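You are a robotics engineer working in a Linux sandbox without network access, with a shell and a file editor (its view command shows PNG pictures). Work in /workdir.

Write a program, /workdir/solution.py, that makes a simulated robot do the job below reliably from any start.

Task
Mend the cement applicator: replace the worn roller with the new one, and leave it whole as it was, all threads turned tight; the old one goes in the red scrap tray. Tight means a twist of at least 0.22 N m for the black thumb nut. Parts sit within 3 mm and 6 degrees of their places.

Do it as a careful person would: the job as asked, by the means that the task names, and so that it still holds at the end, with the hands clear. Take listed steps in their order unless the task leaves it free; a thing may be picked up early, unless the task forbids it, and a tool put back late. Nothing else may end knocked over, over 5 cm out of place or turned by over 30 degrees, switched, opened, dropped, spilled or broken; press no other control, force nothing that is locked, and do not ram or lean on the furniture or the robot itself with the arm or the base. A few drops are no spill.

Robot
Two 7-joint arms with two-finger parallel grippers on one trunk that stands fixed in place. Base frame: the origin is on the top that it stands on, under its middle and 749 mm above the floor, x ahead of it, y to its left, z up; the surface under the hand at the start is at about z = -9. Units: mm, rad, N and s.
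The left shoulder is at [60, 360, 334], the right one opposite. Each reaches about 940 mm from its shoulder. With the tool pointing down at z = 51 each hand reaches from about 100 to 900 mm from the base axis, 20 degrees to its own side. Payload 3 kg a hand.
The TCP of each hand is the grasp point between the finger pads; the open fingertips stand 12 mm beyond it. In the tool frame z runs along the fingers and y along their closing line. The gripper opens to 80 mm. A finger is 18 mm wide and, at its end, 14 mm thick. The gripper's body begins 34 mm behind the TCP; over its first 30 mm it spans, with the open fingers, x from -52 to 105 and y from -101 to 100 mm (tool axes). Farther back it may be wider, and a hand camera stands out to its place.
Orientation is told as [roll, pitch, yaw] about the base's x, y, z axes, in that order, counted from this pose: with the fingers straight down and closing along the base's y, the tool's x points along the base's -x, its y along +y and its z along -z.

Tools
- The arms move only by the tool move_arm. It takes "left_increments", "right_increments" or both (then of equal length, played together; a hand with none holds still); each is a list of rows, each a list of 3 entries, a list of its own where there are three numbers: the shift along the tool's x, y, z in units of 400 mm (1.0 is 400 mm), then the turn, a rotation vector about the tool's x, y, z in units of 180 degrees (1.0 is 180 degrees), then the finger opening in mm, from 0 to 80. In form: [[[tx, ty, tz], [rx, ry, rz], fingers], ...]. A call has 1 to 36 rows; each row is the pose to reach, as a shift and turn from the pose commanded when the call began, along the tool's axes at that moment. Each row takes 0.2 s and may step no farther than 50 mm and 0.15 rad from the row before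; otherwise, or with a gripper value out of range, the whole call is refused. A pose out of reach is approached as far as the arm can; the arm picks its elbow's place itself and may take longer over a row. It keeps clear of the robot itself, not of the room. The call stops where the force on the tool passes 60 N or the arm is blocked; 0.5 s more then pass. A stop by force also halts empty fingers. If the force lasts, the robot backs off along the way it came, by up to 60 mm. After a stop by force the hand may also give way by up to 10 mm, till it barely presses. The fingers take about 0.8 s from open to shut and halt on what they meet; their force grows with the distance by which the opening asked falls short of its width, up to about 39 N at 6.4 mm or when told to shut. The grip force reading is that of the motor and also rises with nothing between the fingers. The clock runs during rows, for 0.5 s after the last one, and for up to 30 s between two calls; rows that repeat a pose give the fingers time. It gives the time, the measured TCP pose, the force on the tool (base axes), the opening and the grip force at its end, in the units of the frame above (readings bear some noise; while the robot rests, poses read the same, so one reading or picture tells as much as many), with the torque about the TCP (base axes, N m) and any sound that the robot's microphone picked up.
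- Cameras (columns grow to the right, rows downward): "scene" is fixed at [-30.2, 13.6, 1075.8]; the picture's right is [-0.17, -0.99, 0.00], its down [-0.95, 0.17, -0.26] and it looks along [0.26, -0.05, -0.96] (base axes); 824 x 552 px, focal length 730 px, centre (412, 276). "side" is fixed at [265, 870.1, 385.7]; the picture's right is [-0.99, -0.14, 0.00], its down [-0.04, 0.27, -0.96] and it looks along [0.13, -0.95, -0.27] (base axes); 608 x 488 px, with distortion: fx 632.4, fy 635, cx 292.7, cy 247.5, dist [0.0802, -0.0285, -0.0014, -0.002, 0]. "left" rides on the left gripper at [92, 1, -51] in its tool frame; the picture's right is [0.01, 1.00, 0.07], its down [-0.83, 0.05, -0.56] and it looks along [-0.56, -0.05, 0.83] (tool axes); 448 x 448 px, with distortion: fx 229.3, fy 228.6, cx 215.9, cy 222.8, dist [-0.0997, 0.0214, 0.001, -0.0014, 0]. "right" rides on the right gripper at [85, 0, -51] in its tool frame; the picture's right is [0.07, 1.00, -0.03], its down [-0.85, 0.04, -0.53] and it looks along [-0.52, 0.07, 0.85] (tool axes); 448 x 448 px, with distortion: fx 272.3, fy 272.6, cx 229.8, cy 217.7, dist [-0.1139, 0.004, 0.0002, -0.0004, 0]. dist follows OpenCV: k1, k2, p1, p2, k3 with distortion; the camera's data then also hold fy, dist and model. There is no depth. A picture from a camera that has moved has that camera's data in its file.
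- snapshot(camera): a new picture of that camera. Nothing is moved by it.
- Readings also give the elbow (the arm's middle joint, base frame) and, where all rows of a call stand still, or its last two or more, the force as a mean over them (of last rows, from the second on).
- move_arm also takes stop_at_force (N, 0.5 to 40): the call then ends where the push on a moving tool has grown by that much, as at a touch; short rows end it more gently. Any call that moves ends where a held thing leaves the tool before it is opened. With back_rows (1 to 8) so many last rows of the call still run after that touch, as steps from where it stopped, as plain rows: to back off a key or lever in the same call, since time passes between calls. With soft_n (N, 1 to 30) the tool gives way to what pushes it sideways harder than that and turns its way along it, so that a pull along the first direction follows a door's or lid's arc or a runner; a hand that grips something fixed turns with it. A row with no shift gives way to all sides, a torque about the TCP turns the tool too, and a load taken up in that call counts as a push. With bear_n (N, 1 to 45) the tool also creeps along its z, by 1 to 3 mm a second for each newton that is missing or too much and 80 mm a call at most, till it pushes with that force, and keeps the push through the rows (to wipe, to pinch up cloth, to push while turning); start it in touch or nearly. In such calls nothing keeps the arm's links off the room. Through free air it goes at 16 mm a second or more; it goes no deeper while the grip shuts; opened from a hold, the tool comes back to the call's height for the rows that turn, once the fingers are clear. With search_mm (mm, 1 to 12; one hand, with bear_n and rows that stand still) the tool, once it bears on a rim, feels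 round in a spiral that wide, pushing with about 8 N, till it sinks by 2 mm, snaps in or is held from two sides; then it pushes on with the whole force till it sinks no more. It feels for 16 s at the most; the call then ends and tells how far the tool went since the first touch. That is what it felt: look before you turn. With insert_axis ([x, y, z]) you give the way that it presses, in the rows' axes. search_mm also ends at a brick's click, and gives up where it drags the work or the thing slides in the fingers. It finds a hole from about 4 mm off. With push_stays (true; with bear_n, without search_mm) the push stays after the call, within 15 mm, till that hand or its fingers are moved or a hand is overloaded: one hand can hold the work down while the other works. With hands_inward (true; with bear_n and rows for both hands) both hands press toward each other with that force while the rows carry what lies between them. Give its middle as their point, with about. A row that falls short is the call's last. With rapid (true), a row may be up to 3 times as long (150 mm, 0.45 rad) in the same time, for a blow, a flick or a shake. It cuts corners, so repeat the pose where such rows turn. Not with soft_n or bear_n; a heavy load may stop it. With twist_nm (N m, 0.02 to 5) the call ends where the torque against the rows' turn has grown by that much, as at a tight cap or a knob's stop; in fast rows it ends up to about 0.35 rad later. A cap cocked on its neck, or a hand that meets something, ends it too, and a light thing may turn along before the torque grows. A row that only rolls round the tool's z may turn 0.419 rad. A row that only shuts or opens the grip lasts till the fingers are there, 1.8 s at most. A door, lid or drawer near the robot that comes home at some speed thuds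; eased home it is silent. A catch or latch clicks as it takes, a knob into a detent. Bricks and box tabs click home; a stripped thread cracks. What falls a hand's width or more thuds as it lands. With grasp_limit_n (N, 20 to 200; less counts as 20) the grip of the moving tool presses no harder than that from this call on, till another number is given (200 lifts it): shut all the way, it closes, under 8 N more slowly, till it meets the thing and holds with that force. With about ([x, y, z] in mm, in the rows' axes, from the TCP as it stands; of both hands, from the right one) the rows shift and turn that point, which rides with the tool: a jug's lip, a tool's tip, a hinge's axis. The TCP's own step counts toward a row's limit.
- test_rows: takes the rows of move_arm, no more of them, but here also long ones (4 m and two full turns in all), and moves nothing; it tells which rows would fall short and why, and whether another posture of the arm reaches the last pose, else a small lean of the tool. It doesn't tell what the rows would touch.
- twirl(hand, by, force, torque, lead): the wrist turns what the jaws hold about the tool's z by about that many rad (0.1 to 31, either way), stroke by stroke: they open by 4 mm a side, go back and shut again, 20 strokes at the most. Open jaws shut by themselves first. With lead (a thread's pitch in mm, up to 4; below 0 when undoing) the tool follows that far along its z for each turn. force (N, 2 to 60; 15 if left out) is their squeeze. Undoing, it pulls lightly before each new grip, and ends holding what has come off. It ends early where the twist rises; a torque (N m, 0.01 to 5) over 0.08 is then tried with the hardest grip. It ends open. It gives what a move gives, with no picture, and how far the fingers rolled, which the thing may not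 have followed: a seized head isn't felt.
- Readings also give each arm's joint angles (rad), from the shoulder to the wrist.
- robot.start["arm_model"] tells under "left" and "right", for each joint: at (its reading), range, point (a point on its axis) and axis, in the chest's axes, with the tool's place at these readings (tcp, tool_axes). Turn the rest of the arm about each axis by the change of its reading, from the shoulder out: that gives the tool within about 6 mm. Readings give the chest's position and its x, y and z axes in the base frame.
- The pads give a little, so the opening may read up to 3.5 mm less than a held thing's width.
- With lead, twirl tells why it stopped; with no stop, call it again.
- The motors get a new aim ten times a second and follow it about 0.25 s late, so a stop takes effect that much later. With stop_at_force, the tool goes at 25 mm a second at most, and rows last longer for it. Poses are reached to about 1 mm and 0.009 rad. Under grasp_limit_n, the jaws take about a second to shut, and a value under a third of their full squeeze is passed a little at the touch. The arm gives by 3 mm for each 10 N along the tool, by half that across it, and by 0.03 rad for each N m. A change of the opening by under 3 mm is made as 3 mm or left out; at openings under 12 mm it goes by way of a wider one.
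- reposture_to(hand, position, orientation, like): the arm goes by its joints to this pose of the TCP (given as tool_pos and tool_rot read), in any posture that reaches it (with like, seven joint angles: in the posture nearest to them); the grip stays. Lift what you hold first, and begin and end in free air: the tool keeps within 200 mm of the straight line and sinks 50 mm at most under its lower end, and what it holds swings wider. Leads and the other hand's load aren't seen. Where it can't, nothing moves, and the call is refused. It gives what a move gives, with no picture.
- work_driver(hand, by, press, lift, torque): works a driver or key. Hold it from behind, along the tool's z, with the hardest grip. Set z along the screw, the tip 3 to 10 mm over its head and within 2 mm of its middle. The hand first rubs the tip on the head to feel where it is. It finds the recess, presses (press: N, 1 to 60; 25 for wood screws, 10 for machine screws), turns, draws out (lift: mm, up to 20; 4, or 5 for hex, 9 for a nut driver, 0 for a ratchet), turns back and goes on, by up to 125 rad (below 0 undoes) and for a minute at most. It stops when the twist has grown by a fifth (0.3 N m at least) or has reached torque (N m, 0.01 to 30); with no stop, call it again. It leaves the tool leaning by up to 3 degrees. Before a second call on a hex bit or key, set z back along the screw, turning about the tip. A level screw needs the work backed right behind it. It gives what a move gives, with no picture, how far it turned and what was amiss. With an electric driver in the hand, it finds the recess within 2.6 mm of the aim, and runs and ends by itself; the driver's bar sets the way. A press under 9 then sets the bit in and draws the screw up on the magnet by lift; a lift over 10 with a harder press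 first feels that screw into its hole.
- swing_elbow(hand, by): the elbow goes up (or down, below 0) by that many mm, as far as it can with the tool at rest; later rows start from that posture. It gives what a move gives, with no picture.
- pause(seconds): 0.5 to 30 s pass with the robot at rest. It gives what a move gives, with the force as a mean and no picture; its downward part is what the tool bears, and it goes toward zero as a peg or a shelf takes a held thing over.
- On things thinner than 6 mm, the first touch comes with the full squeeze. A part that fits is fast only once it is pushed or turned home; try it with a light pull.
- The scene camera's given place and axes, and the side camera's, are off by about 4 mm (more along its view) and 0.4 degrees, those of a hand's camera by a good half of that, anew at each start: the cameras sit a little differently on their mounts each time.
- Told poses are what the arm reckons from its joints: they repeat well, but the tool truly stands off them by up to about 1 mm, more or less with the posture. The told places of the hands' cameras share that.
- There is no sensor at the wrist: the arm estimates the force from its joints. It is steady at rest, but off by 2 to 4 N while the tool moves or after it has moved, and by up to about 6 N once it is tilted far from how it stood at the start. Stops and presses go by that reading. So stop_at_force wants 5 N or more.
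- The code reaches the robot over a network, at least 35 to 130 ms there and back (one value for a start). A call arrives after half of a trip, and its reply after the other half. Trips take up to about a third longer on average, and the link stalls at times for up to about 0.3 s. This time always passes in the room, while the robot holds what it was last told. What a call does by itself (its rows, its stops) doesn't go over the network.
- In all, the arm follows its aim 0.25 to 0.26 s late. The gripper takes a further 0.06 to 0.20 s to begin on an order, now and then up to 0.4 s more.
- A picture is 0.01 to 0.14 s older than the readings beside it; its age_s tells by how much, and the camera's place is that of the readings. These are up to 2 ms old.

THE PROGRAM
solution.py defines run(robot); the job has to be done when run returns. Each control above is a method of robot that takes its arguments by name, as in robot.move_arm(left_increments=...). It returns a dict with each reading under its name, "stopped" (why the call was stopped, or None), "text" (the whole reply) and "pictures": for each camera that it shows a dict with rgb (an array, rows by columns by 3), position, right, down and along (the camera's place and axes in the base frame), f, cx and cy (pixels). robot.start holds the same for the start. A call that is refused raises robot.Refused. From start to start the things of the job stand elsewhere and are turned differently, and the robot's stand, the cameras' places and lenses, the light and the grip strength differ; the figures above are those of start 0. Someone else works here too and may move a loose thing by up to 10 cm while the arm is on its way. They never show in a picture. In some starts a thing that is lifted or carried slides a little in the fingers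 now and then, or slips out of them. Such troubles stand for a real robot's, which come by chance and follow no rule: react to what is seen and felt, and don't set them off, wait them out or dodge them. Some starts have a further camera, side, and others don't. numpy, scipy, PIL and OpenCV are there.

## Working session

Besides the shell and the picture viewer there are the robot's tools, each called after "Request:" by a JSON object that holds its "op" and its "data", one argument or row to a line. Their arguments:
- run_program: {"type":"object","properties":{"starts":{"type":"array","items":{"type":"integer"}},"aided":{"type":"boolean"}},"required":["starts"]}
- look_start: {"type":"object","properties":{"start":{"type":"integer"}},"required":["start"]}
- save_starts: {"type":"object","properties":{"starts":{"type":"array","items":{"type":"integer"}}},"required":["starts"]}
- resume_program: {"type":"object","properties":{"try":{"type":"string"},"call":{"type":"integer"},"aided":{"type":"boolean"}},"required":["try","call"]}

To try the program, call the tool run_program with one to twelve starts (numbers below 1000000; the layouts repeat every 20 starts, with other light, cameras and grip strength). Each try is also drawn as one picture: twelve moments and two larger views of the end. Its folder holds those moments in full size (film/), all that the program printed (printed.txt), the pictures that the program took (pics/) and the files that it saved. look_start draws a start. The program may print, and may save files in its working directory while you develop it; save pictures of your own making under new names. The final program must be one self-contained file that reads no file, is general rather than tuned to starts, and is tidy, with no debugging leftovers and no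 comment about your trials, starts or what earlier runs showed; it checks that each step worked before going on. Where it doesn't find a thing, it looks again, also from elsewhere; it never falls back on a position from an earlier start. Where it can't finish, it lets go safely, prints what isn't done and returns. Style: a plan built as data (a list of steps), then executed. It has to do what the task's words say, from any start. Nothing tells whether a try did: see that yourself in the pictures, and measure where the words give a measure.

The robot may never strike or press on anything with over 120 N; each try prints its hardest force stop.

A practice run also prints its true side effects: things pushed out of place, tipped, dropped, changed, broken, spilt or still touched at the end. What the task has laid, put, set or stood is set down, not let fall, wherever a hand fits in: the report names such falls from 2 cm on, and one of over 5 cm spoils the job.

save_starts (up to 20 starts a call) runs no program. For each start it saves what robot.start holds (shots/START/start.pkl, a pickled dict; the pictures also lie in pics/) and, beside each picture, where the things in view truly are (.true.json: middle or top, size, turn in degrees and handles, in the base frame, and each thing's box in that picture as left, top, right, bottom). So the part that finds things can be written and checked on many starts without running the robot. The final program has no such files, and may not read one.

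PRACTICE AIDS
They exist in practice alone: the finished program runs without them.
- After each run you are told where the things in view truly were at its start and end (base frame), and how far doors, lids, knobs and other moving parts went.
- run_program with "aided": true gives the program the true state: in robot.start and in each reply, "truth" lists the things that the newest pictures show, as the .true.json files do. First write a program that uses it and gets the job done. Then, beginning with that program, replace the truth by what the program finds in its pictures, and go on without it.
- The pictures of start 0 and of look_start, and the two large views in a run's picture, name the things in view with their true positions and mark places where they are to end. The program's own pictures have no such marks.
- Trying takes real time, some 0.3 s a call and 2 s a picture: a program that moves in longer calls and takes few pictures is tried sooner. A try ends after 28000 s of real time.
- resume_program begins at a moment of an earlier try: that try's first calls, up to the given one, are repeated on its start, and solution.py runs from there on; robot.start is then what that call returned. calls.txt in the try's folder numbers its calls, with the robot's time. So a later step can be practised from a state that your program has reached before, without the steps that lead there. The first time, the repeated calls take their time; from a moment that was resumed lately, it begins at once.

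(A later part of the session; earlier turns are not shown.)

Request:
{"op": "run_program", "data": {
  "starts": [7,12,14,19,13,9,1,15,6,16],
  "aided": true
}}

```text
start 7: the program ran to its end; ended at 2689 s after 1208 calls; force stops 1, the hardest at 60 N; side effects: applicator scrap was pushed out of place; picture: runs/017_start7/film.png
truly, at the start (base frame, mm): new roller middle [505.0, 276.0, 20.0], turned 120.0 degrees; bearing cap middle [326.0, 140.0, 69.0], turned -93.0 degrees; bearing cap middle [320.0, -5.0, 69.0], turned -93.0 degrees; black thumb nut middle [350.0, 139.0, 86.0], turned 103.0 degrees; black thumb nut middle [343.0, -6.0, 84.0], turned -93.0 degrees; worn roller middle [323.0, 68.0, 55.0], turned -93.0 degrees; applicator scrap top [336.0, -213.0, 3.0], turned -97.0 degrees; roller rest middle [408.0, 357.0, 15.0], turned -98.0 degrees; applicator leaflet middle [684.0, 84.0, 122.0], turned -89.0 degrees; red scrap tray middle [336.0, -213.0, 20.0], turned -97.0 degrees; sealed thinner tin middle [622.0, -506.0, 60.0], turned 71.0 degrees
truly, at the end (base frame, mm): new roller middle [505.0, 276.0, 20.0], turned 120.0 degrees; bearing cap middle [192.0, -19.0, 6.0], turned -90.0 degrees; bearing cap middle [509.0, -97.0, 6.0], turned 56.0 degrees; black thumb nut middle [167.0, 58.0, 8.0], turned -53.0 degrees; black thumb nut middle [175.0, 169.0, 8.0], turned -97.0 degrees; worn roller middle [453.0, -253.0, 20.0], turned -150.0 degrees; applicator scrap top [530.0, -3.0, 12.0], turned 92.0 degrees; sealed thinner tin middle [622.0, -506.0, 60.0], turned 71.0 degrees; roller rest middle [408.0, 357.0, 15.0], turned -98.0 degrees
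mode roller
take off right nut: something lies where the right nut was to go
 drop worn roller: the hand met something on its way to the worn roller
scrap worn roller: the hand met something on its way to the worn roller
scrap worn roller: the hand met something on its way to the worn roller
scrap worn roller: the worn roller does not go down into the tray
scrap worn roller: the worn roller does not go down into the tray
scrap worn roller: the worn roller does not go down into the tray
scrap worn roller: the worn roller does not go down into the tray
scrap worn roller: the worn roller does not go down into the tray
scrap worn roller: the worn roller does not go down into the tray
Not done: scrap worn roller;  drop new roller;  drop new roller;  drop new roller;  finish new roller

start 12: the program ran to its end; ended at 1355 s after 676 calls; force stops 1, the hardest at 88 N; side effects: none; picture: runs/017_start12/film.png
truly, at the start (base frame, mm): new roller middle [488.0, 311.0, 20.0], turned 160.0 degrees; bearing cap middle [299.0, 92.0, 71.0], turned -89.0 degrees; bearing cap middle [301.0, -61.0, 71.0], turned -89.0 degrees; black thumb nut middle [324.0, 93.0, 89.0], turned -2.0 degrees; black thumb nut middle [326.0, -60.0, 89.0], turned -141.0 degrees; worn roller middle [300.0, 16.0, 56.0], turned -89.0 degrees; applicator scrap top [341.0, -252.0, 1.0], turned -85.0 degrees; roller rest middle [369.0, 259.0, 20.0], turned -73.0 degrees; applicator leaflet middle [550.0, -49.0, 129.0], turned -95.0 degrees; sealed thinner tin middle [604.0, -471.0, 62.0], turned -28.0 degrees; red scrap tray middle [341.0, -252.0, 18.0], turned -85.0 degrees
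truly, at the end (base frame, mm): new roller middle [488.0, 311.0, 20.0], turned 160.0 degrees; bearing cap middle [299.0, 92.0, 71.0], turned -89.0 degrees; bearing cap middle [208.0, 20.0, 4.0], turned -174.0 degrees; black thumb nut middle [324.0, 93.0, 89.0], turned -2.0 degrees; black thumb nut middle [160.0, 145.0, 7.0], turned -67.0 degrees; worn roller middle [300.0, 16.0, 56.0], turned -89.0 degrees; applicator scrap top [341.0, -252.0, 1.0], turned -85.0 degrees; roller rest middle [376.0, 261.0, 20.0], turned -73.0 degrees; waist insert middle [138.0, -198.0, 4.0], turned -65.0 degrees; applicator leaflet middle [550.0, -49.0, 129.0], turned -95.0 degrees; red scrap tray middle [341.0, -252.0, 18.0], turned -85.0 degrees
mode right
 drop right cap: no pose of the hand for the right cap is clear and in reach
 drop right cap: no pose of the hand for the right cap is clear and in reach
 drop right cap: no pose of the hand for the right cap is clear and in reach
 drop right cap: no pose of the hand for the right cap is clear and in reach
 drop right nut: no pose of the hand for the right nut is clear and in reach
 drop right nut: the right nut cannot be made out in the fingers
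 drop right nut: the right nut cannot be made out in the fingers
 drop right nut: the right nut cannot be made out in the fingers
 drop right nut: the right arm was stopped: stopped in row 15 (right hand): the force on the tool passed its limit at 88 N (the readings are from after the stop); the commanded pose is now the measured one
 drop right nut: the right nut cannot be made out in the fingers
 drop right nut: the right nut is not where it was
The applicator is mended, and the worn roller is in the scrap tray.

start 14: the program ran to its end; ended at 1356 s after 618 calls; force stops 1, the hardest at 60 N; side effects: none; picture: runs/017_start14/film.png
truly, at the start (base frame, mm): new roller middle [246.0, 198.0, 18.0], turned -180.0 degrees; bearing cap middle [335.0, 37.0, 67.0], turned -96.0 degrees; bearing cap middle [319.0, -111.0, 67.0], turned -96.0 degrees; black thumb nut middle [359.0, 34.0, 84.0], turned -96.0 degrees; black thumb nut middle [343.0, -113.0, 85.0], turned 29.0 degrees; worn roller middle [327.0, -37.0, 54.0], turned -96.0 degrees; applicator scrap top [313.0, -299.0, 0.0], turned -85.0 degrees; applicator leaflet middle [628.0, 48.0, 125.0], turned -78.0 degrees; red scrap tray middle [313.0, -299.0, 15.0], turned -85.0 degrees; sealed thinner tin middle [639.0, -507.0, 57.0], turned 58.0 degrees; roller rest middle [379.0, 200.0, 13.0], turned -71.0 degrees
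truly, at the end (base frame, mm): new roller middle [246.0, 198.0, 18.0], turned -180.0 degrees; bearing cap middle [336.0, 37.0, 67.0], turned -96.0 degrees; bearing cap middle [230.0, -53.0, 3.0], turned 9.0 degrees; black thumb nut middle [359.0, 34.0, 84.0], turned -96.0 degrees; black thumb nut middle [180.0, 78.0, 6.0], turned 178.0 degrees; worn roller middle [327.0, -37.0, 54.0], turned -96.0 degrees; applicator scrap top [311.0, -300.0, 0.0], turned -85.0 degrees; roller rest middle [379.0, 200.0, 13.0], turned -71.0 degrees; waist insert middle [124.0, -164.0, 3.0], turned -124.0 degrees; red scrap tray middle [311.0, -300.0, 15.0], turned -85.0 degrees; applicator leaflet middle [628.0, 48.0, 125.0], turned -78.0 degrees
mode right
 drop right cap: no pose of the hand for the right cap is clear and in reach
 drop right cap: no pose of the hand for the right cap is clear and in reach
 drop right cap: no pose of the hand for the right cap is clear and in reach
 drop right cap: no pose of the hand for the right cap is clear and in reach
 drop right nut: the right nut is not where it was
The applicator is mended, and the worn roller is in the scrap tray.

start 19: the program ran to its end; ended at 1998 s after 1011 calls; force stops 0; side effects: applicator rest was pushed out of place; picture: runs/017_start19/film.png
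truly, at the start (base frame, mm): new roller middle [246.0, 192.0, 22.0], turned 91.0 degrees; bearing cap middle [307.0, 9.0, 74.0], turned -88.0 degrees; bearing cap middle [312.0, -148.0, 74.0], turned -88.0 degrees; black thumb nut middle [332.0, 9.0, 93.0], turned -64.0 degrees; black thumb nut middle [337.0, -147.0, 92.0], turned 89.0 degrees; worn roller middle [310.0, -70.0, 60.0], turned -88.0 degrees; applicator scrap top [340.0, -330.0, 3.0], turned -80.0 degrees; applicator leaflet middle [628.0, 6.0, 122.0], turned -101.0 degrees; red scrap tray middle [340.0, -330.0, 19.0], turned -80.0 degrees; roller rest middle [392.0, 174.0, 17.0], turned -79.0 degrees; sealed thinner tin middle [684.0, -625.0, 66.0], turned 53.0 degrees; waist insert middle [141.0, -270.0, 6.0], turned -148.0 degrees
truly, at the end (base frame, mm): new roller middle [233.0, 191.0, 22.0], turned 90.0 degrees; bearing cap middle [161.0, 94.0, 6.0], turned -30.0 degrees; bearing cap middle [312.0, -148.0, 74.0], turned -88.0 degrees; black thumb nut middle [181.0, -265.0, 9.0], turned -102.0 degrees; black thumb nut middle [337.0, -147.0, 92.0], turned 89.0 degrees; worn roller middle [310.0, -70.0, 60.0], turned -88.0 degrees; applicator scrap top [326.0, -329.0, 3.0], turned -76.0 degrees; waist insert middle [141.0, -271.0, 6.0], turned -148.0 degrees; red scrap tray middle [326.0, -329.0, 19.0], turned -76.0 degrees; sealed thinner tin middle [684.0, -625.0, 66.0], turned 53.0 degrees
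mode left
 drop left nut: no pose of the hand for the left nut is clear and in reach
 drop left nut: the left nut has shifted in the fingers
 drop left nut: the left nut has shifted in the fingers
 drop left nut: the left nut has shifted in the fingers
 finish left nut: the hand met something on its way to the left nut
 finish left nut: the left nut is not where it was
 finish left nut: the hand met something on its way to the left nut
 finish left nut: the left nut is not where it was
The applicator is mended, and the worn roller is in the scrap tray.

start 13: the program ran to its end; ended at 1016 s after 487 calls; force stops 0; side effects: none; picture: runs/017_start13/film.png
truly, at the start (base frame, mm): new roller middle [278.0, 323.0, 14.0], turned -25.0 degrees; bearing cap middle [313.0, 79.0, 61.0], turned -87.0 degrees; bearing cap middle [321.0, -60.0, 61.0], turned -87.0 degrees; black thumb nut middle [335.0, 80.0, 76.0], turned -87.0 degrees; black thumb nut middle [343.0, -59.0, 77.0], turned 25.0 degrees; worn roller middle [317.0, 9.0, 48.0], turned -87.0 degrees; applicator scrap top [342.0, -246.0, -2.0], turned -94.0 degrees; applicator leaflet middle [690.0, -86.0, 134.0], turned -85.0 degrees; roller rest middle [377.0, 277.0, 10.0], turned -108.0 degrees; red scrap tray middle [342.0, -246.0, 13.0], turned -94.0 degrees
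truly, at the end (base frame, mm): new roller middle [278.0, 323.0, 14.0], turned -25.0 degrees; bearing cap middle [313.0, 79.0, 61.0], turned -87.0 degrees; bearing cap middle [586.0, -191.0, 0.0], turned -175.0 degrees; black thumb nut middle [335.0, 80.0, 76.0], turned -87.0 degrees; black thumb nut middle [479.0, -2.0, 3.0], turned 118.0 degrees; worn roller middle [317.0, 9.0, 47.0], turned -87.0 degrees; applicator scrap top [317.0, -249.0, -2.0], turned -86.0 degrees; applicator leaflet middle [704.0, -80.0, 134.0], turned -83.0 degrees; roller rest middle [377.0, 277.0, 10.0], turned -108.0 degrees; red scrap tray middle [317.0, -249.0, 13.0], turned -86.0 degrees; waist insert middle [183.0, -184.0, 1.0], turned -74.0 degrees
mode right
 drop right cap: no pose of the hand for the right cap is clear and in reach
 drop right cap: no pose of the hand for the right cap is clear and in reach
 drop right cap: no pose of the hand for the right cap is clear and in reach
 drop right cap: no pose of the hand for the right cap is clear and in reach
 drop right nut: the hand met something on its way to the right nut
 drop right nut: the right nut slipped out of the fingers
 drop right nut: the right nut is not where it was
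 drop right nut: the right nut is not where it was
The applicator is mended, and the worn roller is in the scrap tray.

start 9: the program ran to its end; ended at 1738 s after 822 calls; force stops 0; side effects: none; picture: runs/017_start9/film.png
truly, at the start (base frame, mm): new roller middle [408.0, 263.0, 26.0], turned -69.0 degrees; bearing cap middle [268.0, 115.0, 70.0], turned -96.0 degrees; bearing cap middle [252.0, -32.0, 70.0], turned -96.0 degrees; black thumb nut middle [291.0, 112.0, 88.0], turned -67.0 degrees; black thumb nut middle [276.0, -35.0, 86.0], turned -96.0 degrees; worn roller middle [260.0, 41.0, 56.0], turned -96.0 degrees; applicator scrap top [254.0, -244.0, 3.0], turned -100.0 degrees; applicator leaflet middle [613.0, 109.0, 139.0], turned -95.0 degrees; sealed thinner tin middle [543.0, -525.0, 67.0], turned -48.0 degrees; roller rest middle [408.0, 306.0, 15.0], turned -116.0 degrees
truly, at the end (base frame, mm): new roller middle [408.0, 263.0, 26.0], turned -69.0 degrees; bearing cap middle [268.0, 115.0, 70.0], turned -96.0 degrees; bearing cap middle [365.0, -163.0, 5.0], turned 146.0 degrees; black thumb nut middle [291.0, 112.0, 88.0], turned -67.0 degrees; black thumb nut middle [397.0, -300.0, 8.0], turned -116.0 degrees; worn roller middle [260.0, 41.0, 56.0], turned -96.0 degrees; applicator scrap top [250.0, -243.0, 3.0], turned -99.0 degrees; red scrap tray middle [250.0, -243.0, 19.0], turned -99.0 degrees; sealed thinner tin middle [543.0, -525.0, 67.0], turned -48.0 degrees; waist insert middle [33.0, -148.0, 6.0], turned -123.0 degrees
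mode right
take off right nut: the right nut slipped out of the fingers
 drop right cap: the right cap slipped out of the fingers
 drop right cap: the hand met something on its way to the right cap
 drop right cap: the hand met something on its way to the right cap
 drop right cap: the hand met something on its way to the right cap
 drop right cap: the hand met something on its way to the right cap
 finish right nut: the right nut is not where it was
The applicator is mended, and the worn roller is in the scrap tray.

start 1: the program ran to its end; ended at 2272 s after 1063 calls; force stops 0; side effects: none; picture: runs/017_start1/film.png
truly, at the start (base frame, mm): new roller middle [220.0, 269.0, 14.0], turned -116.0 degrees; bearing cap middle [295.0, 127.0, 65.0], turned -88.0 degrees; bearing cap middle [301.0, -26.0, 65.0], turned -88.0 degrees; black thumb nut middle [320.0, 128.0, 84.0], turned 143.0 degrees; black thumb nut middle [325.0, -25.0, 82.0], turned -88.0 degrees; worn roller middle [298.0, 50.0, 50.0], turned -88.0 degrees; applicator scrap top [305.0, -232.0, -5.0], turned -84.0 degrees; applicator leaflet middle [615.0, 121.0, 119.0], turned -73.0 degrees; roller rest middle [386.0, 342.0, 9.0], turned -94.0 degrees; red scrap tray middle [305.0, -232.0, 12.0], turned -84.0 degrees
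truly, at the end (base frame, mm): new roller middle [234.0, 266.0, 14.0], turned -119.0 degrees; bearing cap middle [296.0, 127.0, 65.0], turned -87.0 degrees; bearing cap middle [483.0, -278.0, -2.0], turned -90.0 degrees; black thumb nut middle [320.0, 128.0, 84.0], turned 143.0 degrees; black thumb nut middle [161.0, -35.0, 1.0], turned -123.0 degrees; worn roller middle [298.0, 50.0, 50.0], turned -88.0 degrees; applicator scrap top [305.0, -232.0, -5.0], turned -84.0 degrees; waist insert middle [107.0, -178.0, -2.0], turned -112.0 degrees; red scrap tray middle [305.0, -232.0, 12.0], turned -84.0 degrees; applicator leaflet middle [549.0, 148.0, 119.0], turned -69.0 degrees; roller rest middle [369.0, 345.0, 9.0], turned -103.0 degrees
mode right
 drop right cap: no pose of the hand for the right cap is clear and in reach
 drop right cap: the right cap is not where it was
 finish right cap: the right cap is not where it was
 finish right nut: no pose of the hand for the right nut is clear and in reach
The applicator is mended, and the worn roller is in the scrap tray.

start 15: the program ran to its end; ended at 1383 s after 945 calls; force stops 0; side effects: none; picture: runs/017_start15/film.png
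truly, at the start (base frame, mm): new roller middle [404.0, 169.0, 14.0], turned -3.0 degrees; bearing cap middle [309.0, 101.0, 68.0], turned -93.0 degrees; bearing cap middle [301.0, -59.0, 68.0], turned -93.0 degrees; black thumb nut middle [335.0, 100.0, 86.0], turned -93.0 degrees; black thumb nut middle [326.0, -60.0, 87.0], turned -30.0 degrees; worn roller middle [305.0, 21.0, 53.0], turned -93.0 degrees; applicator scrap top [327.0, -242.0, -4.0], turned -103.0 degrees; applicator leaflet middle [672.0, -93.0, 131.0], turned -92.0 degrees; red scrap tray middle [327.0, -242.0, 12.0], turned -103.0 degrees; sealed thinner tin middle [691.0, -470.0, 59.0], turned 50.0 degrees; roller rest middle [371.0, 289.0, 10.0], turned -93.0 degrees
truly, at the end (base frame, mm): 
mode left
take off left nut: the left nut slipped out of the fingers
 drop left nut: the left nut is not where it was
 drop left nut: no pose of the hand for the left nut is clear and in reach
 drop left nut: no pose of the hand for the left nut is clear and in reach
 drop left nut: no pose of the hand for the left nut is clear and in reach
The applicator is mended, and the worn roller is in the scrap tray.

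start 6: the program ran to its end; ended at 2211 s after 1044 calls; force stops 0; side effects: none; picture: runs/017_start6/film.png
truly, at the start (base frame, mm): new roller middle [204.0, 196.0, 14.0], turned -82.0 degrees; bearing cap middle [339.0, 3.0, 61.0], turned -85.0 degrees; bearing cap middle [351.0, -136.0, 61.0], turned -85.0 degrees; black thumb nut middle [361.0, 5.0, 76.0], turned -85.0 degrees; black thumb nut middle [374.0, -134.0, 76.0], turned -85.0 degrees; worn roller middle [345.0, -67.0, 48.0], turned -85.0 degrees; applicator scrap top [396.0, -347.0, -3.0], turned -90.0 degrees; applicator leaflet middle [677.0, -92.0, 134.0], turned -81.0 degrees; sealed thinner tin middle [760.0, -471.0, 60.0], turned 7.0 degrees; red scrap tray middle [396.0, -347.0, 12.0], turned -90.0 degrees; roller rest middle [334.0, 246.0, 10.0], turned -102.0 degrees
truly, at the end (base frame, mm): new roller middle [193.0, 195.0, 14.0], turned -83.0 degrees; bearing cap middle [339.0, 3.0, 61.0], turned -85.0 degrees; bearing cap middle [205.0, 27.0, 0.0], turned 30.0 degrees; black thumb nut middle [361.0, 5.0, 76.0], turned -85.0 degrees; black thumb nut middle [410.0, 123.0, 3.0], turned -129.0 degrees; worn roller middle [345.0, -65.0, 47.0], turned -85.0 degrees; applicator scrap top [396.0, -347.0, -3.0], turned -90.0 degrees; roller rest middle [334.0, 246.0, 10.0], turned -102.0 degrees; applicator leaflet middle [677.0, -92.0, 134.0], turned -81.0 degrees
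mode right
 drop right nut: the right nut is not where it was
 drop right nut: the right nut has shifted in the fingers
 drop right nut: the right nut has shifted in the fingers
 drop right nut: something lies where the right nut was to go
 finish right nut: the right nut slipped out of the fingers
The applicator is mended, and the worn roller is in the scrap tray.

start 16: the program ran to its end; ended at 1207 s after 553 calls; force stops 4, the hardest at 101 N; side effects: none; picture: runs/017_start16/film.png
truly, at the start (base frame, mm): new roller middle [125.0, 162.0, 22.0], turned -79.0 degrees; bearing cap middle [298.0, 165.0, 73.0], turned -86.0 degrees; bearing cap middle [310.0, 11.0, 73.0], turned -86.0 degrees; black thumb nut middle [323.0, 167.0, 92.0], turned 57.0 degrees; black thumb nut middle [334.0, 13.0, 90.0], turned -86.0 degrees; worn roller middle [304.0, 88.0, 59.0], turned -86.0 degrees; applicator scrap top [368.0, -182.0, 3.0], turned -99.0 degrees; applicator leaflet middle [669.0, -2.0, 129.0], turned -84.0 degrees; roller rest middle [355.0, 332.0, 22.0], turned -79.0 degrees; sealed thinner tin middle [645.0, -367.0, 60.0], turned 77.0 degrees; red scrap tray middle [368.0, -182.0, 18.0], turned -99.0 degrees
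truly, at the end (base frame, mm): new roller middle [125.0, 162.0, 22.0], turned -79.0 degrees; bearing cap middle [298.0, 165.0, 73.0], turned -86.0 degrees; bearing cap middle [219.0, -132.0, 6.0], turned 61.0 degrees; black thumb nut middle [323.0, 167.0, 92.0], turned 57.0 degrees; black thumb nut middle [564.0, -245.0, 14.0], turned 3.0 degrees; worn roller middle [304.0, 88.0, 59.0], turned -86.0 degrees; applicator scrap top [381.0, -180.0, 3.0], turned -103.0 degrees; sealed thinner tin middle [650.0, -373.0, 60.0], turned 77.0 degrees; red scrap tray middle [381.0, -180.0, 18.0], turned -103.0 degrees; applicator leaflet middle [672.0, -2.0, 129.0], turned -83.0 degrees; roller rest middle [355.0, 332.0, 22.0], turned -79.0 degrees
mode right
 finish right cap: the right cap is not where it was
 drop right nut: the right arm was stopped: stopped in row 25 (right hand): the force on the tool passed its limit at 76 N (the readings are from after the stop); the commanded pose is now the measured one
 drop right nut: the right arm was stopped: stopped in row 25 (right hand): the force on the tool passed its limit at 101 N (the readings are from after the stop); the commanded pose is now the measured one
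 drop right nut: the right arm was stopped: stopped in row 24 (right hand): the force on the tool passed its limit at 60 N (the readings are from after the stop); the commanded pose is now the measured one
 drop right nut: the right arm was stopped: stopped in row 25 (right hand): the force on the tool passed its limit at 71 N (the readings are from after the stop); the commanded pose is now the measured one
The applicator is mended, and the worn roller is in the scrap tray.
```

```bash
cd /workdir && ls && wc -l src/*.py devtail.py droptail.py && ls runs | tail -20
```

```text
__pycache__
build.sh
dev.py
devtail.py
droptail.py
e1.py
ed.py
lg.sh
lib0.py
mont.py
pics
resume.sh
runs
shots
solution.py
src
src_v1
src_v2
start0
sv.py
t_col.py
t_diff.py
t_find.py
t_gr.py
t_leaf.py
t_leaf2.py
t_q.py
t_shape.py
t_spot.py
t_srch.py
t_tmp.py
t_tray.py
tab.py
v
   76 src/a_head.py
  122 src/b_shapes.py
  254 src/c_vision.py
  349 src/c_w_parts.py
  239 src/d_arm.py
  631 src/e_job.py
   98 devtail.py
   35 droptail.py
 1804 total
015_start4
015_start5
016_start1
016_start11
016_start13
016_start17
016_start18
016_start2
016_start8
016_start9
017_start1
017_start12
017_start13
017_start14
017_start15
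017_start16
017_start19
017_start6
017_start7
017_start9
```

```bash
cd /workdir && cat src/a_head.py src/b_shapes.py src/d_arm.py
```

```text
"""Replace the worn roller of the cement applicator.

The hand cameras are calibrated on the applicator itself.  Every part is found by its colour
and measured by fitting a solid model to the edges in the picture: where it lies, again in
the fingers, and once more in its new place.  Poses are 4 x 4 matrices; units are mm and rad.
"""
import functools
import itertools
import math

import cv2
import numpy as np
from scipy import ndimage
from scipy.spatial.transform import Rotation

HANDS = ("left", "right")
SIDE = {"left": 1.0, "right": -1.0}


class Trouble(Exception):
    """A step did not come out as it should."""


# ---------------------------------------------------------------- poses

def shift(x=0.0, y=0.0, z=0.0):
    pose = np.eye(4)
    pose[:3, 3] = x, y, z
    return pose


def turn(x=0.0, y=0.0, z=0.0):
    pose = np.eye(4)
    pose[:3, :3] = cv2.Rodrigues(np.array([x, y, z], float))[0]
    return pose


def nudge(six):
    return shift(*six[:3]) @ turn(*six[3:6])


def inverse(pose):
    return np.linalg.inv(pose)


def apply(pose, points):
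    return np.asarray(points, float) @ pose[:3, :3].T + pose[:3, 3]


def place_of(pose):
    return pose[:3, 3].copy()


def rotation_of(pose):
    return Rotation.from_matrix(pose[:3, :3]).as_rotvec()


def heading_of(pose):
    return math.atan2(pose[1, 0], pose[0, 0])


def wrap(angle):
    return (angle + math.pi) % (2 * math.pi) - math.pi


def length(vector):
    return float(np.linalg.norm(vector))


DOWN = turn(y=math.pi)


def tool_pose(point, yaw, pitch=0.0):
    return shift(*point) @ turn(z=yaw) @ turn(y=pitch) @ DOWN


# ---------------------------------------------------------------- solid models

class Prism:
    """A convex outline (anticlockwise) drawn out from `low` to `high` along the z of `pose`."""

    def __init__(self, outline, low, high, pose=np.eye(4), holes=()):
        outline = np.asarray(outline, float)
        sides = np.roll(outline, -1, axis=0) - outline
        spans = np.linalg.norm(sides, axis=1)
        normals = np.c_[sides[:, 1] / spans, -sides[:, 0] / spans, np.zeros(len(spans))]
        up = np.array([0.0, 0.0, 1.0])
        ends = np.cumsum(spans)
        edges = []
        for z, face in ((low, -up), (high, up)):
            for way in np.arange(0.7, ends[-1], 2.0):
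                k = np.searchsorted(ends, way)
                along = sides[k] / spans[k]
                x, y = outline[k] + sides[k] - along * (ends[k] - way)
                edges.append([x, y, z, *along, 0, *face, *normals[k], 1])
            for (x, y, radius), (c, s) in itertools.product(holes, circle(1.0, 16)):
                edges.append([x + radius * c, y + radius * s, z, -s, c, 0, *face, *face, 1])
        for k, z in itertools.product(range(len(outline)), np.arange(low + 1, high, 2.0)):
            sharp = normals[k] @ normals[k - 1] < 0.5
            edges.append([*outline[k], z, *up, *normals[k - 1], *normals[k], sharp])
        edges = np.array(edges)
        axes = pose[:3, :3].T
        self.points = apply(pose, edges[:, :3])
        self.tangents = edges[:, 3:6] @ axes
        self.faces = edges[:, 6:9] @ axes, edges[:, 9:12] @ axes
        self.sharp = edges[:, 12] > 0
        self.corners = apply(pose, [[*xy, z] for z in (low, high) for xy in outline])
        self.normals = np.vstack([normals, -up, up]) @ axes
        on_faces = np.vstack([self.corners[:len(outline)], self.corners[[0, -1]]])
        self.offsets = np.sum(self.normals * on_faces, axis=1)

    def edges_seen_from(self, eye):
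        first, second = (np.sum(face * (eye - self.points), axis=1) > 0 for face in self.faces)
        seen = np.where(self.sharp, first | second, first ^ second)
        return self.points[seen], self.tangents[seen]

    def hides(self, points, eye):
        depth = points @ self.normals.T - self.offsets + 0.3
        rate = (eye - points) @ self.normals.T + 1e-9
        crossing = -depth / rate
        enters = np.where(rate < 0, crossing, 0.0).max(axis=1, initial=0.0)
        leaves = np.where(rate > 0, crossing, 1.0).min(axis=1, initial=1.0)
        return enters < leaves

    def gap_to(self, points):
        return (points @ self.normals.T - self.offsets).max(axis=1)


def circle(radius, count=32):
    angles = (np.arange(count) + 0.5) * 2 * math.pi / count
    return radius * np.c_[np.cos(angles), np.sin(angles)]


def oblong(x0, x1, y0, y1, radius=0.0):
    corners = np.array([[x1 - radius, y1 - radius], [x0 + radius, y1 - radius],
                        [x0 + radius, y0 + radius], [x1 - radius, y0 + radius]])
    return np.repeat(corners, 4, axis=0) + circle(radius, 16) if radius else corners


def box(x0, x1, y0, y1, z0, z1):
    return Prism(oblong(x0, x1, y0, y1), z0, z1)


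def resize(factor):
    return np.diag([factor, factor, factor, 1.0])


# A shape is a list of prisms, and a body is a pair of a shape and its pose.  The applicator's
# frame lies on the bench under the roller's middle: x to the studs, y along the roller.
BEARING_Y, STUD_X, AXLE_Z, BEARING_TOP, CAP_TOP, STUD_TOP = 74.3, 23.8, 57.3, 64.3, 78.1, 89.0
TRAY_FLOOR, TRAY_RIM = 4.0, 40.0
ALONG_X = turn(y=math.pi / 2)
NUT = [Prism(circle(14.55), -2.5, 9.5, holes=[(0, 0, 4.05)]), Prism(circle(8.5), -9.5, -2.5)]
CAP = [Prism(oblong(-37.6, 37.6, -11.85, 11.85, 4.0), -6.7, 6.7,
             holes=[(-STUD_X, 0, 4.45), (STUD_X, 0, 4.45)])]
ROLLER = [Prism(circle(21.9), -59.5, 59.5, ALONG_X), Prism(circle(5.9, 16), -94, 94, ALONG_X)]
FRAME = [box(-60, 134, -119, 119, 0, 8),
         box(-37.6, 37.6, BEARING_Y - 12, BEARING_Y + 12, 8, BEARING_TOP),
         box(-37.6, 37.6, -BEARING_Y - 12, 12 - BEARING_Y, 8, BEARING_TOP),
         box(-44, -41, -62, 62, 8, 35), box(41, 44, -62, 62, 8, 35),
         box(67, 127, -80, 80, 8, 64)]
STUDS = [Prism(circle(4.5, 8), BEARING_TOP, STUD_TOP, shift(STUD_X, side * BEARING_Y))
         for side in (1, -1)]
HULL = [box(-40, 130, -100, 100, 0, 99)]
SHEET = [Prism(oblong(0, 322, -210, 210), -0.5, 0, turn(y=-0.96))]
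LEAFLET = [Prism([(0, 0), (193, 0), (187, 266)], -230, 230, turn(x=math.pi / 2))]
FINGER = [Prism([(-12, 0), (5, 0), (5, 16), (-12, 13)], -9, 9, ALONG_X),
          Prism([(3, 6), (34, 12), (34, 27), (18, 27), (3, 16)], -11, 11, ALONG_X)]
PALM = [box(-30, 25, -102, 102, -112, -34), Prism(circle(48, 8), -240, -105)]
FITTINGS = [box(55, 110, -22, 22, -92, -38), box(-52, -30, -22, 22, -110, -48)]


def gripper(tool, opening):
    finger = shift(y=opening / 2)
    return [(FINGER, tool @ finger), (FINGER, tool @ turn(z=math.pi) @ finger), (PALM, tool)]


@functools.lru_cache
def gripper_skin(opening):
    """Points on the hand's outside, in the tool's frame."""
    fingers = [apply(pose, prism.points[::3])
               for shape, pose in gripper(np.eye(4), opening)[:2] for prism in shape]
    return np.vstack([*fingers, grid(-30, 25, -102, 102, 11, -34), grid(55, 110, -22, 22, 11, -38),
                      *(prism.points[::10] for prism in PALM + FITTINGS),
                      *(prism.corners for prism in PALM + FITTINGS)])


def tray_walls(halves):
    x, y = halves
    return [box(*sides, -TRAY_RIM, 0) for sides in (
        (-x, x, y - 4, y), (-x, x, -y, 4 - y), (x - 4, x, -y, y), (-x, 4 - x, -y, y))]


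def gap_between(points, bodies):
    return min((prism.gap_to(apply(inverse(pose), points)).min()
                for shape, pose in bodies for prism in shape), default=math.inf)


# ---------------------------------------------------------------- arms

CROSSING = 115.0            # least height of the fingers on their way across the bench
LEAD = 1.25 / math.tau      # of the studs' thread, for each radian
STROKE = 4 * math.pi / 3    # one turn of the wrist on a nut
ON, OFF = 1, -1             # the ways to turn a nut


class Arm:
    """One arm: moves to poses in the base frame, and keeps its newest readings."""

    WRIST_MIDDLE = -0.785

    def __init__(self, robot, name):
        self.robot, self.name, self.side = robot, name, SIDE[name]
        self.reply = robot.start
        self.shoulder = np.array([60.0, 360.0 * self.side])
        self.aim = self.pose
        self.opening = 80.0
        self.holding = None     # the part in the fingers
        self.parked = False
        self.obstacles = []     # the tall bodies that its routes keep clear of
        self.spots = []         # bare places on the bench to set things down
        self.overviews = []     # the views that those were found in
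        self.eye = np.eye(4)    # the hand camera's true pose in its told one
        self.tint = None        # the bench's colour in that camera
        self.frame = None       # the applicator as this arm finds it

    def read(self, what):
        return self.reply[f"{self.name}_{what}"]

    @property
    def pose(self):
        pose = shift(*self.read("tool_pos"))
        pose[:3, :3] = Rotation.from_euler("xyz", self.read("tool_rot")).as_matrix()
        return pose @ DOWN

    @property
    def width(self):
        return self.read("gripper_width")

    def polar(self, pose):
        """A pose as reach, bearing and height from the shoulder, wrist angle and lean."""
        dx, dy = pose[:2, 3] - self.shoulder
        bearing = math.atan2(dy, dx)
        _, _, qz, qw = Rotation.from_matrix((pose @ DOWN)[:3, :3]).as_quat()
        yaw = 2 * math.atan2(qz, qw)
        wrist = wrap(self.side * (yaw - bearing) - self.WRIST_MIDDLE) + self.WRIST_MIDDLE
        lean = rotation_of(turn(z=-yaw) @ pose @ DOWN)
        return np.array([math.hypot(dx, dy), bearing, pose[2, 3], wrist, *lean])

    def from_polar(self, values):
        reach, bearing, height, wrist = values[:4]
        x, y = self.shoulder + reach * np.array([math.cos(bearing), math.sin(bearing)])
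        return shift(x, y, height) @ turn(z=bearing + self.side * wrist) @ turn(*values[4:]) @ DOWN

    def strain(self, pose):
        """How ill a pose suits the arm; infinite where it plainly cannot be reached."""
        wrist = self.polar(pose)[3]
        span = length(apply(pose, [0, 0, -207]) - [*self.shoulder, 334])
        if abs(wrist - self.WRIST_MIDDLE) > 2.75 or not 235 < span < 790:
            return math.inf
        return 0.08 * wrist ** 2 + max(0.0, 300 - span) / 25

    def line(self, start, goal, pace):
        """Poses along a straight line, `pace` mm apart."""
        way = inverse(start) @ goal
        six = np.r_[place_of(way), rotation_of(way)]
        count = max(1, math.ceil(length(six[:3]) / pace), math.ceil(length(six[3:]) / 0.1))
        return [start @ nudge(six * k / count) for k in range(1, count + 1)]

    def arc(self, start, goal):
        """Poses that swing round the shoulder, keep the wrist in its range and ease in and out."""
        first, last = self.polar(start), self.polar(goal)
        change = last - first
        far = length([change[0], change[1] * max(first[0], last[0]), change[2]])
        angle = abs(change[1] + self.side * change[3]) + length(change[4:])
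        count = max(1, math.ceil(far / 28), math.ceil(angle / 0.09))
        shares = (1 - np.cos(np.linspace(0, math.pi, count + 1)[1:])) / 2
        return [self.from_polar(first + share * change) for share in shares]

    def rows(self, poses):
        rows, rotation = [], np.zeros(3)
        for step in (inverse(self.aim) @ pose for pose in poses):
            short_way = rotation_of(step) / math.pi
            long_way = short_way * (1 - 2 / max(length(short_way), 1e-9))
            rotation = min(short_way, long_way, key=lambda way: length(way - rotation))
            rows.append([(place_of(step) / 400).tolist(), rotation.tolist(), float(self.opening)])
        return {f"{self.name}_increments": rows}

    def follow(self, poses, **options):
        """Go through the poses; gives the reason if the move was stopped."""
        while poses:
            batch, poses = poses[:36], poses[36:]
            self.reply = self.robot.move_arm(**self.rows(batch), **options)
            stopped, lag = self.reply["stopped"] or "", inverse(batch[-1]) @ self.pose
            short = length(place_of(lag)) > 4 or length(rotation_of(lag)) > 0.05
            self.aim = self.pose if short or stopped else batch[-1]
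            if self.holding and ("left the tool" in stopped or self.width < 8):
                part, self.holding = self.holding, None
                part.state = "lost"
                raise Trouble(f"the {part.name} slipped out of the fingers")
            if stopped:
                return stopped
            if short and poses:
                poses = self.line(self.aim, poses[0], 25) + poses[1:]
        return ""

    def glide(self, poses):
        """Go through free air."""
        stopped = self.follow(poses + poses[-1:])
        if stopped:
            self.follow([self.aim] * 4)
            raise Trouble(f"the {self.name} arm was stopped: {stopped}")

    def over(self, pose, height):
        """A pose over the given one, at `height` or more and clear of the arm's own foot."""
        values = self.polar(pose)
        values[0], values[2] = max(values[0], 320.0), max(values[2], height)
        return self.from_polar(values)

    def is_clear(self, poses):
        points = gripper_skin(80)[::3]
        if self.holding:
            points = np.vstack([points, self.holding.corners(self.holding.in_hand)])
        swept = np.vstack([apply(pose, points) for pose in poses])
        return gap_between(swept, self.obstacles) > 15

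    def route(self, goal, height):
        for height in np.arange(height, 430, 12):
            up, over = self.over(self.aim, height), self.over(goal, height)
            crossing = self.arc(up, over)
            if self.is_clear(crossing):
                break
        return self.arc(self.aim, up) + crossing + self.arc(over, goal)

    def travel(self, goal, height=CROSSING):
        """Rise to `height`, or as much higher as it takes, cross over and come down on the goal."""
        self.parked, self.aim = False, self.pose
        if not self.holding:
            self.untwist()
        self.glide(self.route(goal, height))

    def untwist(self):
        """If the upper arm has wound itself up, unwind it high over the bench; gives whether."""
        joints = self.read("joint angles")
        if abs(joints[2]) < 1.3:
            return False
        bearing = self.polar(self.aim)[1]
        self.glide(self.route(self.from_polar([420, bearing, 420, 0, 0, 0, 0]), CROSSING))
        try:
            self.reply = self.robot.reposture_to(
                hand=self.name, position=self.read("tool_pos"), orientation=self.read("tool_rot"),
                like=[-self.side * bearing, -0.4, 0, 2.2, 0, 1.3, 0])
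        except self.robot.Refused:
            return False
        self.aim = self.pose
        return True

    def reaches(self, hover, goal):
        poses = self.route(hover, CROSSING)
        poses = poses[::-max(3, len(poses) // 30 + 1)][::-1] + self.line(hover, goal, 40)
        return "fall short" not in self.robot.test_rows(**self.rows(poses))["text"]

    def settle(self, goal):
        """Go straight to the goal, and take out what the joints leave over."""
        self.glide(self.line(self.aim, goal, 15))
        for _ in range(2):
            left_over = inverse(self.pose) @ goal
            distance, angle = length(place_of(left_over)), length(rotation_of(left_over))
            if distance > 6 or angle > 0.06:
                raise Trouble(f"the {self.name} arm does not get there")
            if distance < 0.35 and angle < 0.005:
                break
            self.glide([self.aim @ left_over])
            self.aim = goal

    def feel(self, goal, near, pace=3.0, force=6.0):
        """Go straight for the goal until something is touched; gives whether it came that near."""
        left = length(place_of(goal) - place_of(self.pose))
        for _ in range(4):
            stopped = self.follow(self.line(self.aim, goal, pace), stop_at_force=force)
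            before, left = left, length(place_of(goal) - place_of(self.pose))
            if not stopped or left < near or before - left < 0.7:
                break
            pace = min(pace, 1.0)
        return left < near or not stopped and left < 5

    def rise(self, height):
        self.glide(self.line(self.aim, shift(z=height) @ self.aim, 12))

    def set_jaws(self, opening):
        self.opening = min(opening, 80.0)
        self.follow([self.aim] * 3)

    def let_go(self, wider):
        self.holding = None
        self.set_jaws(self.width + wider)

    def stroke_yaw(self, point, way):
        """The yaw from which a stroke that way round keeps to the middle of the wrist's range."""
        bearing = self.polar(tool_pose(point, 0))[1]
        return bearing + self.side * self.WRIST_MIDDLE + way * STROKE / 2

    def screw(self, angle, pace, about=None, **options):
        """Turn the hand along an upright thread; gives the reason if it was stopped."""
        axis = tool_pose(place_of(self.aim) if about is None else about, 0)
        angles = np.linspace(0, angle, math.ceil(abs(angle) / pace) + 1)[1:]
        return self.follow([axis @ turn(z=part) @ shift(z=part * LEAD) @ inverse(axis) @ self.aim
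                            for part in angles], **options)

    def roll_to(self, goal):
        """Stand the hand on the goal's axis, and roll it there the way that the wrist allows."""
        angle = self.side * (self.polar(self.aim) - self.polar(goal))[3]
        upright = goal @ turn(z=-angle)
        if length((upright - self.aim) @ [10, 10, 10, 1]) > 1:
            self.glide(self.line(self.aim, upright, 3))
        self.glide([self.aim @ turn(z=part) for part in np.linspace(0, angle, 15)])

    def look(self):
        picture = self.robot.snapshot(camera=self.name)["pictures"][self.name]
        view = View(picture, self.eye, gripper(self.pose, self.width), self.tint)
        self.tint = view.tint
        return view

    def look_from(self, pose):
        """Go to the pose, or as far over it as it takes to be clear, and look."""
        while not self.is_clear([pose]):
            pose = shift(z=15) @ pose
        self.opening = 0.0 if self.holding else 80.0
        self.travel(pose)
        return self.look()

    def park(self):
        if not self.parked:
            self.travel(tool_pose((330, 620 * self.side, 330), 0), CROSSING if self.obstacles else 400)
            self.parked = True
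```

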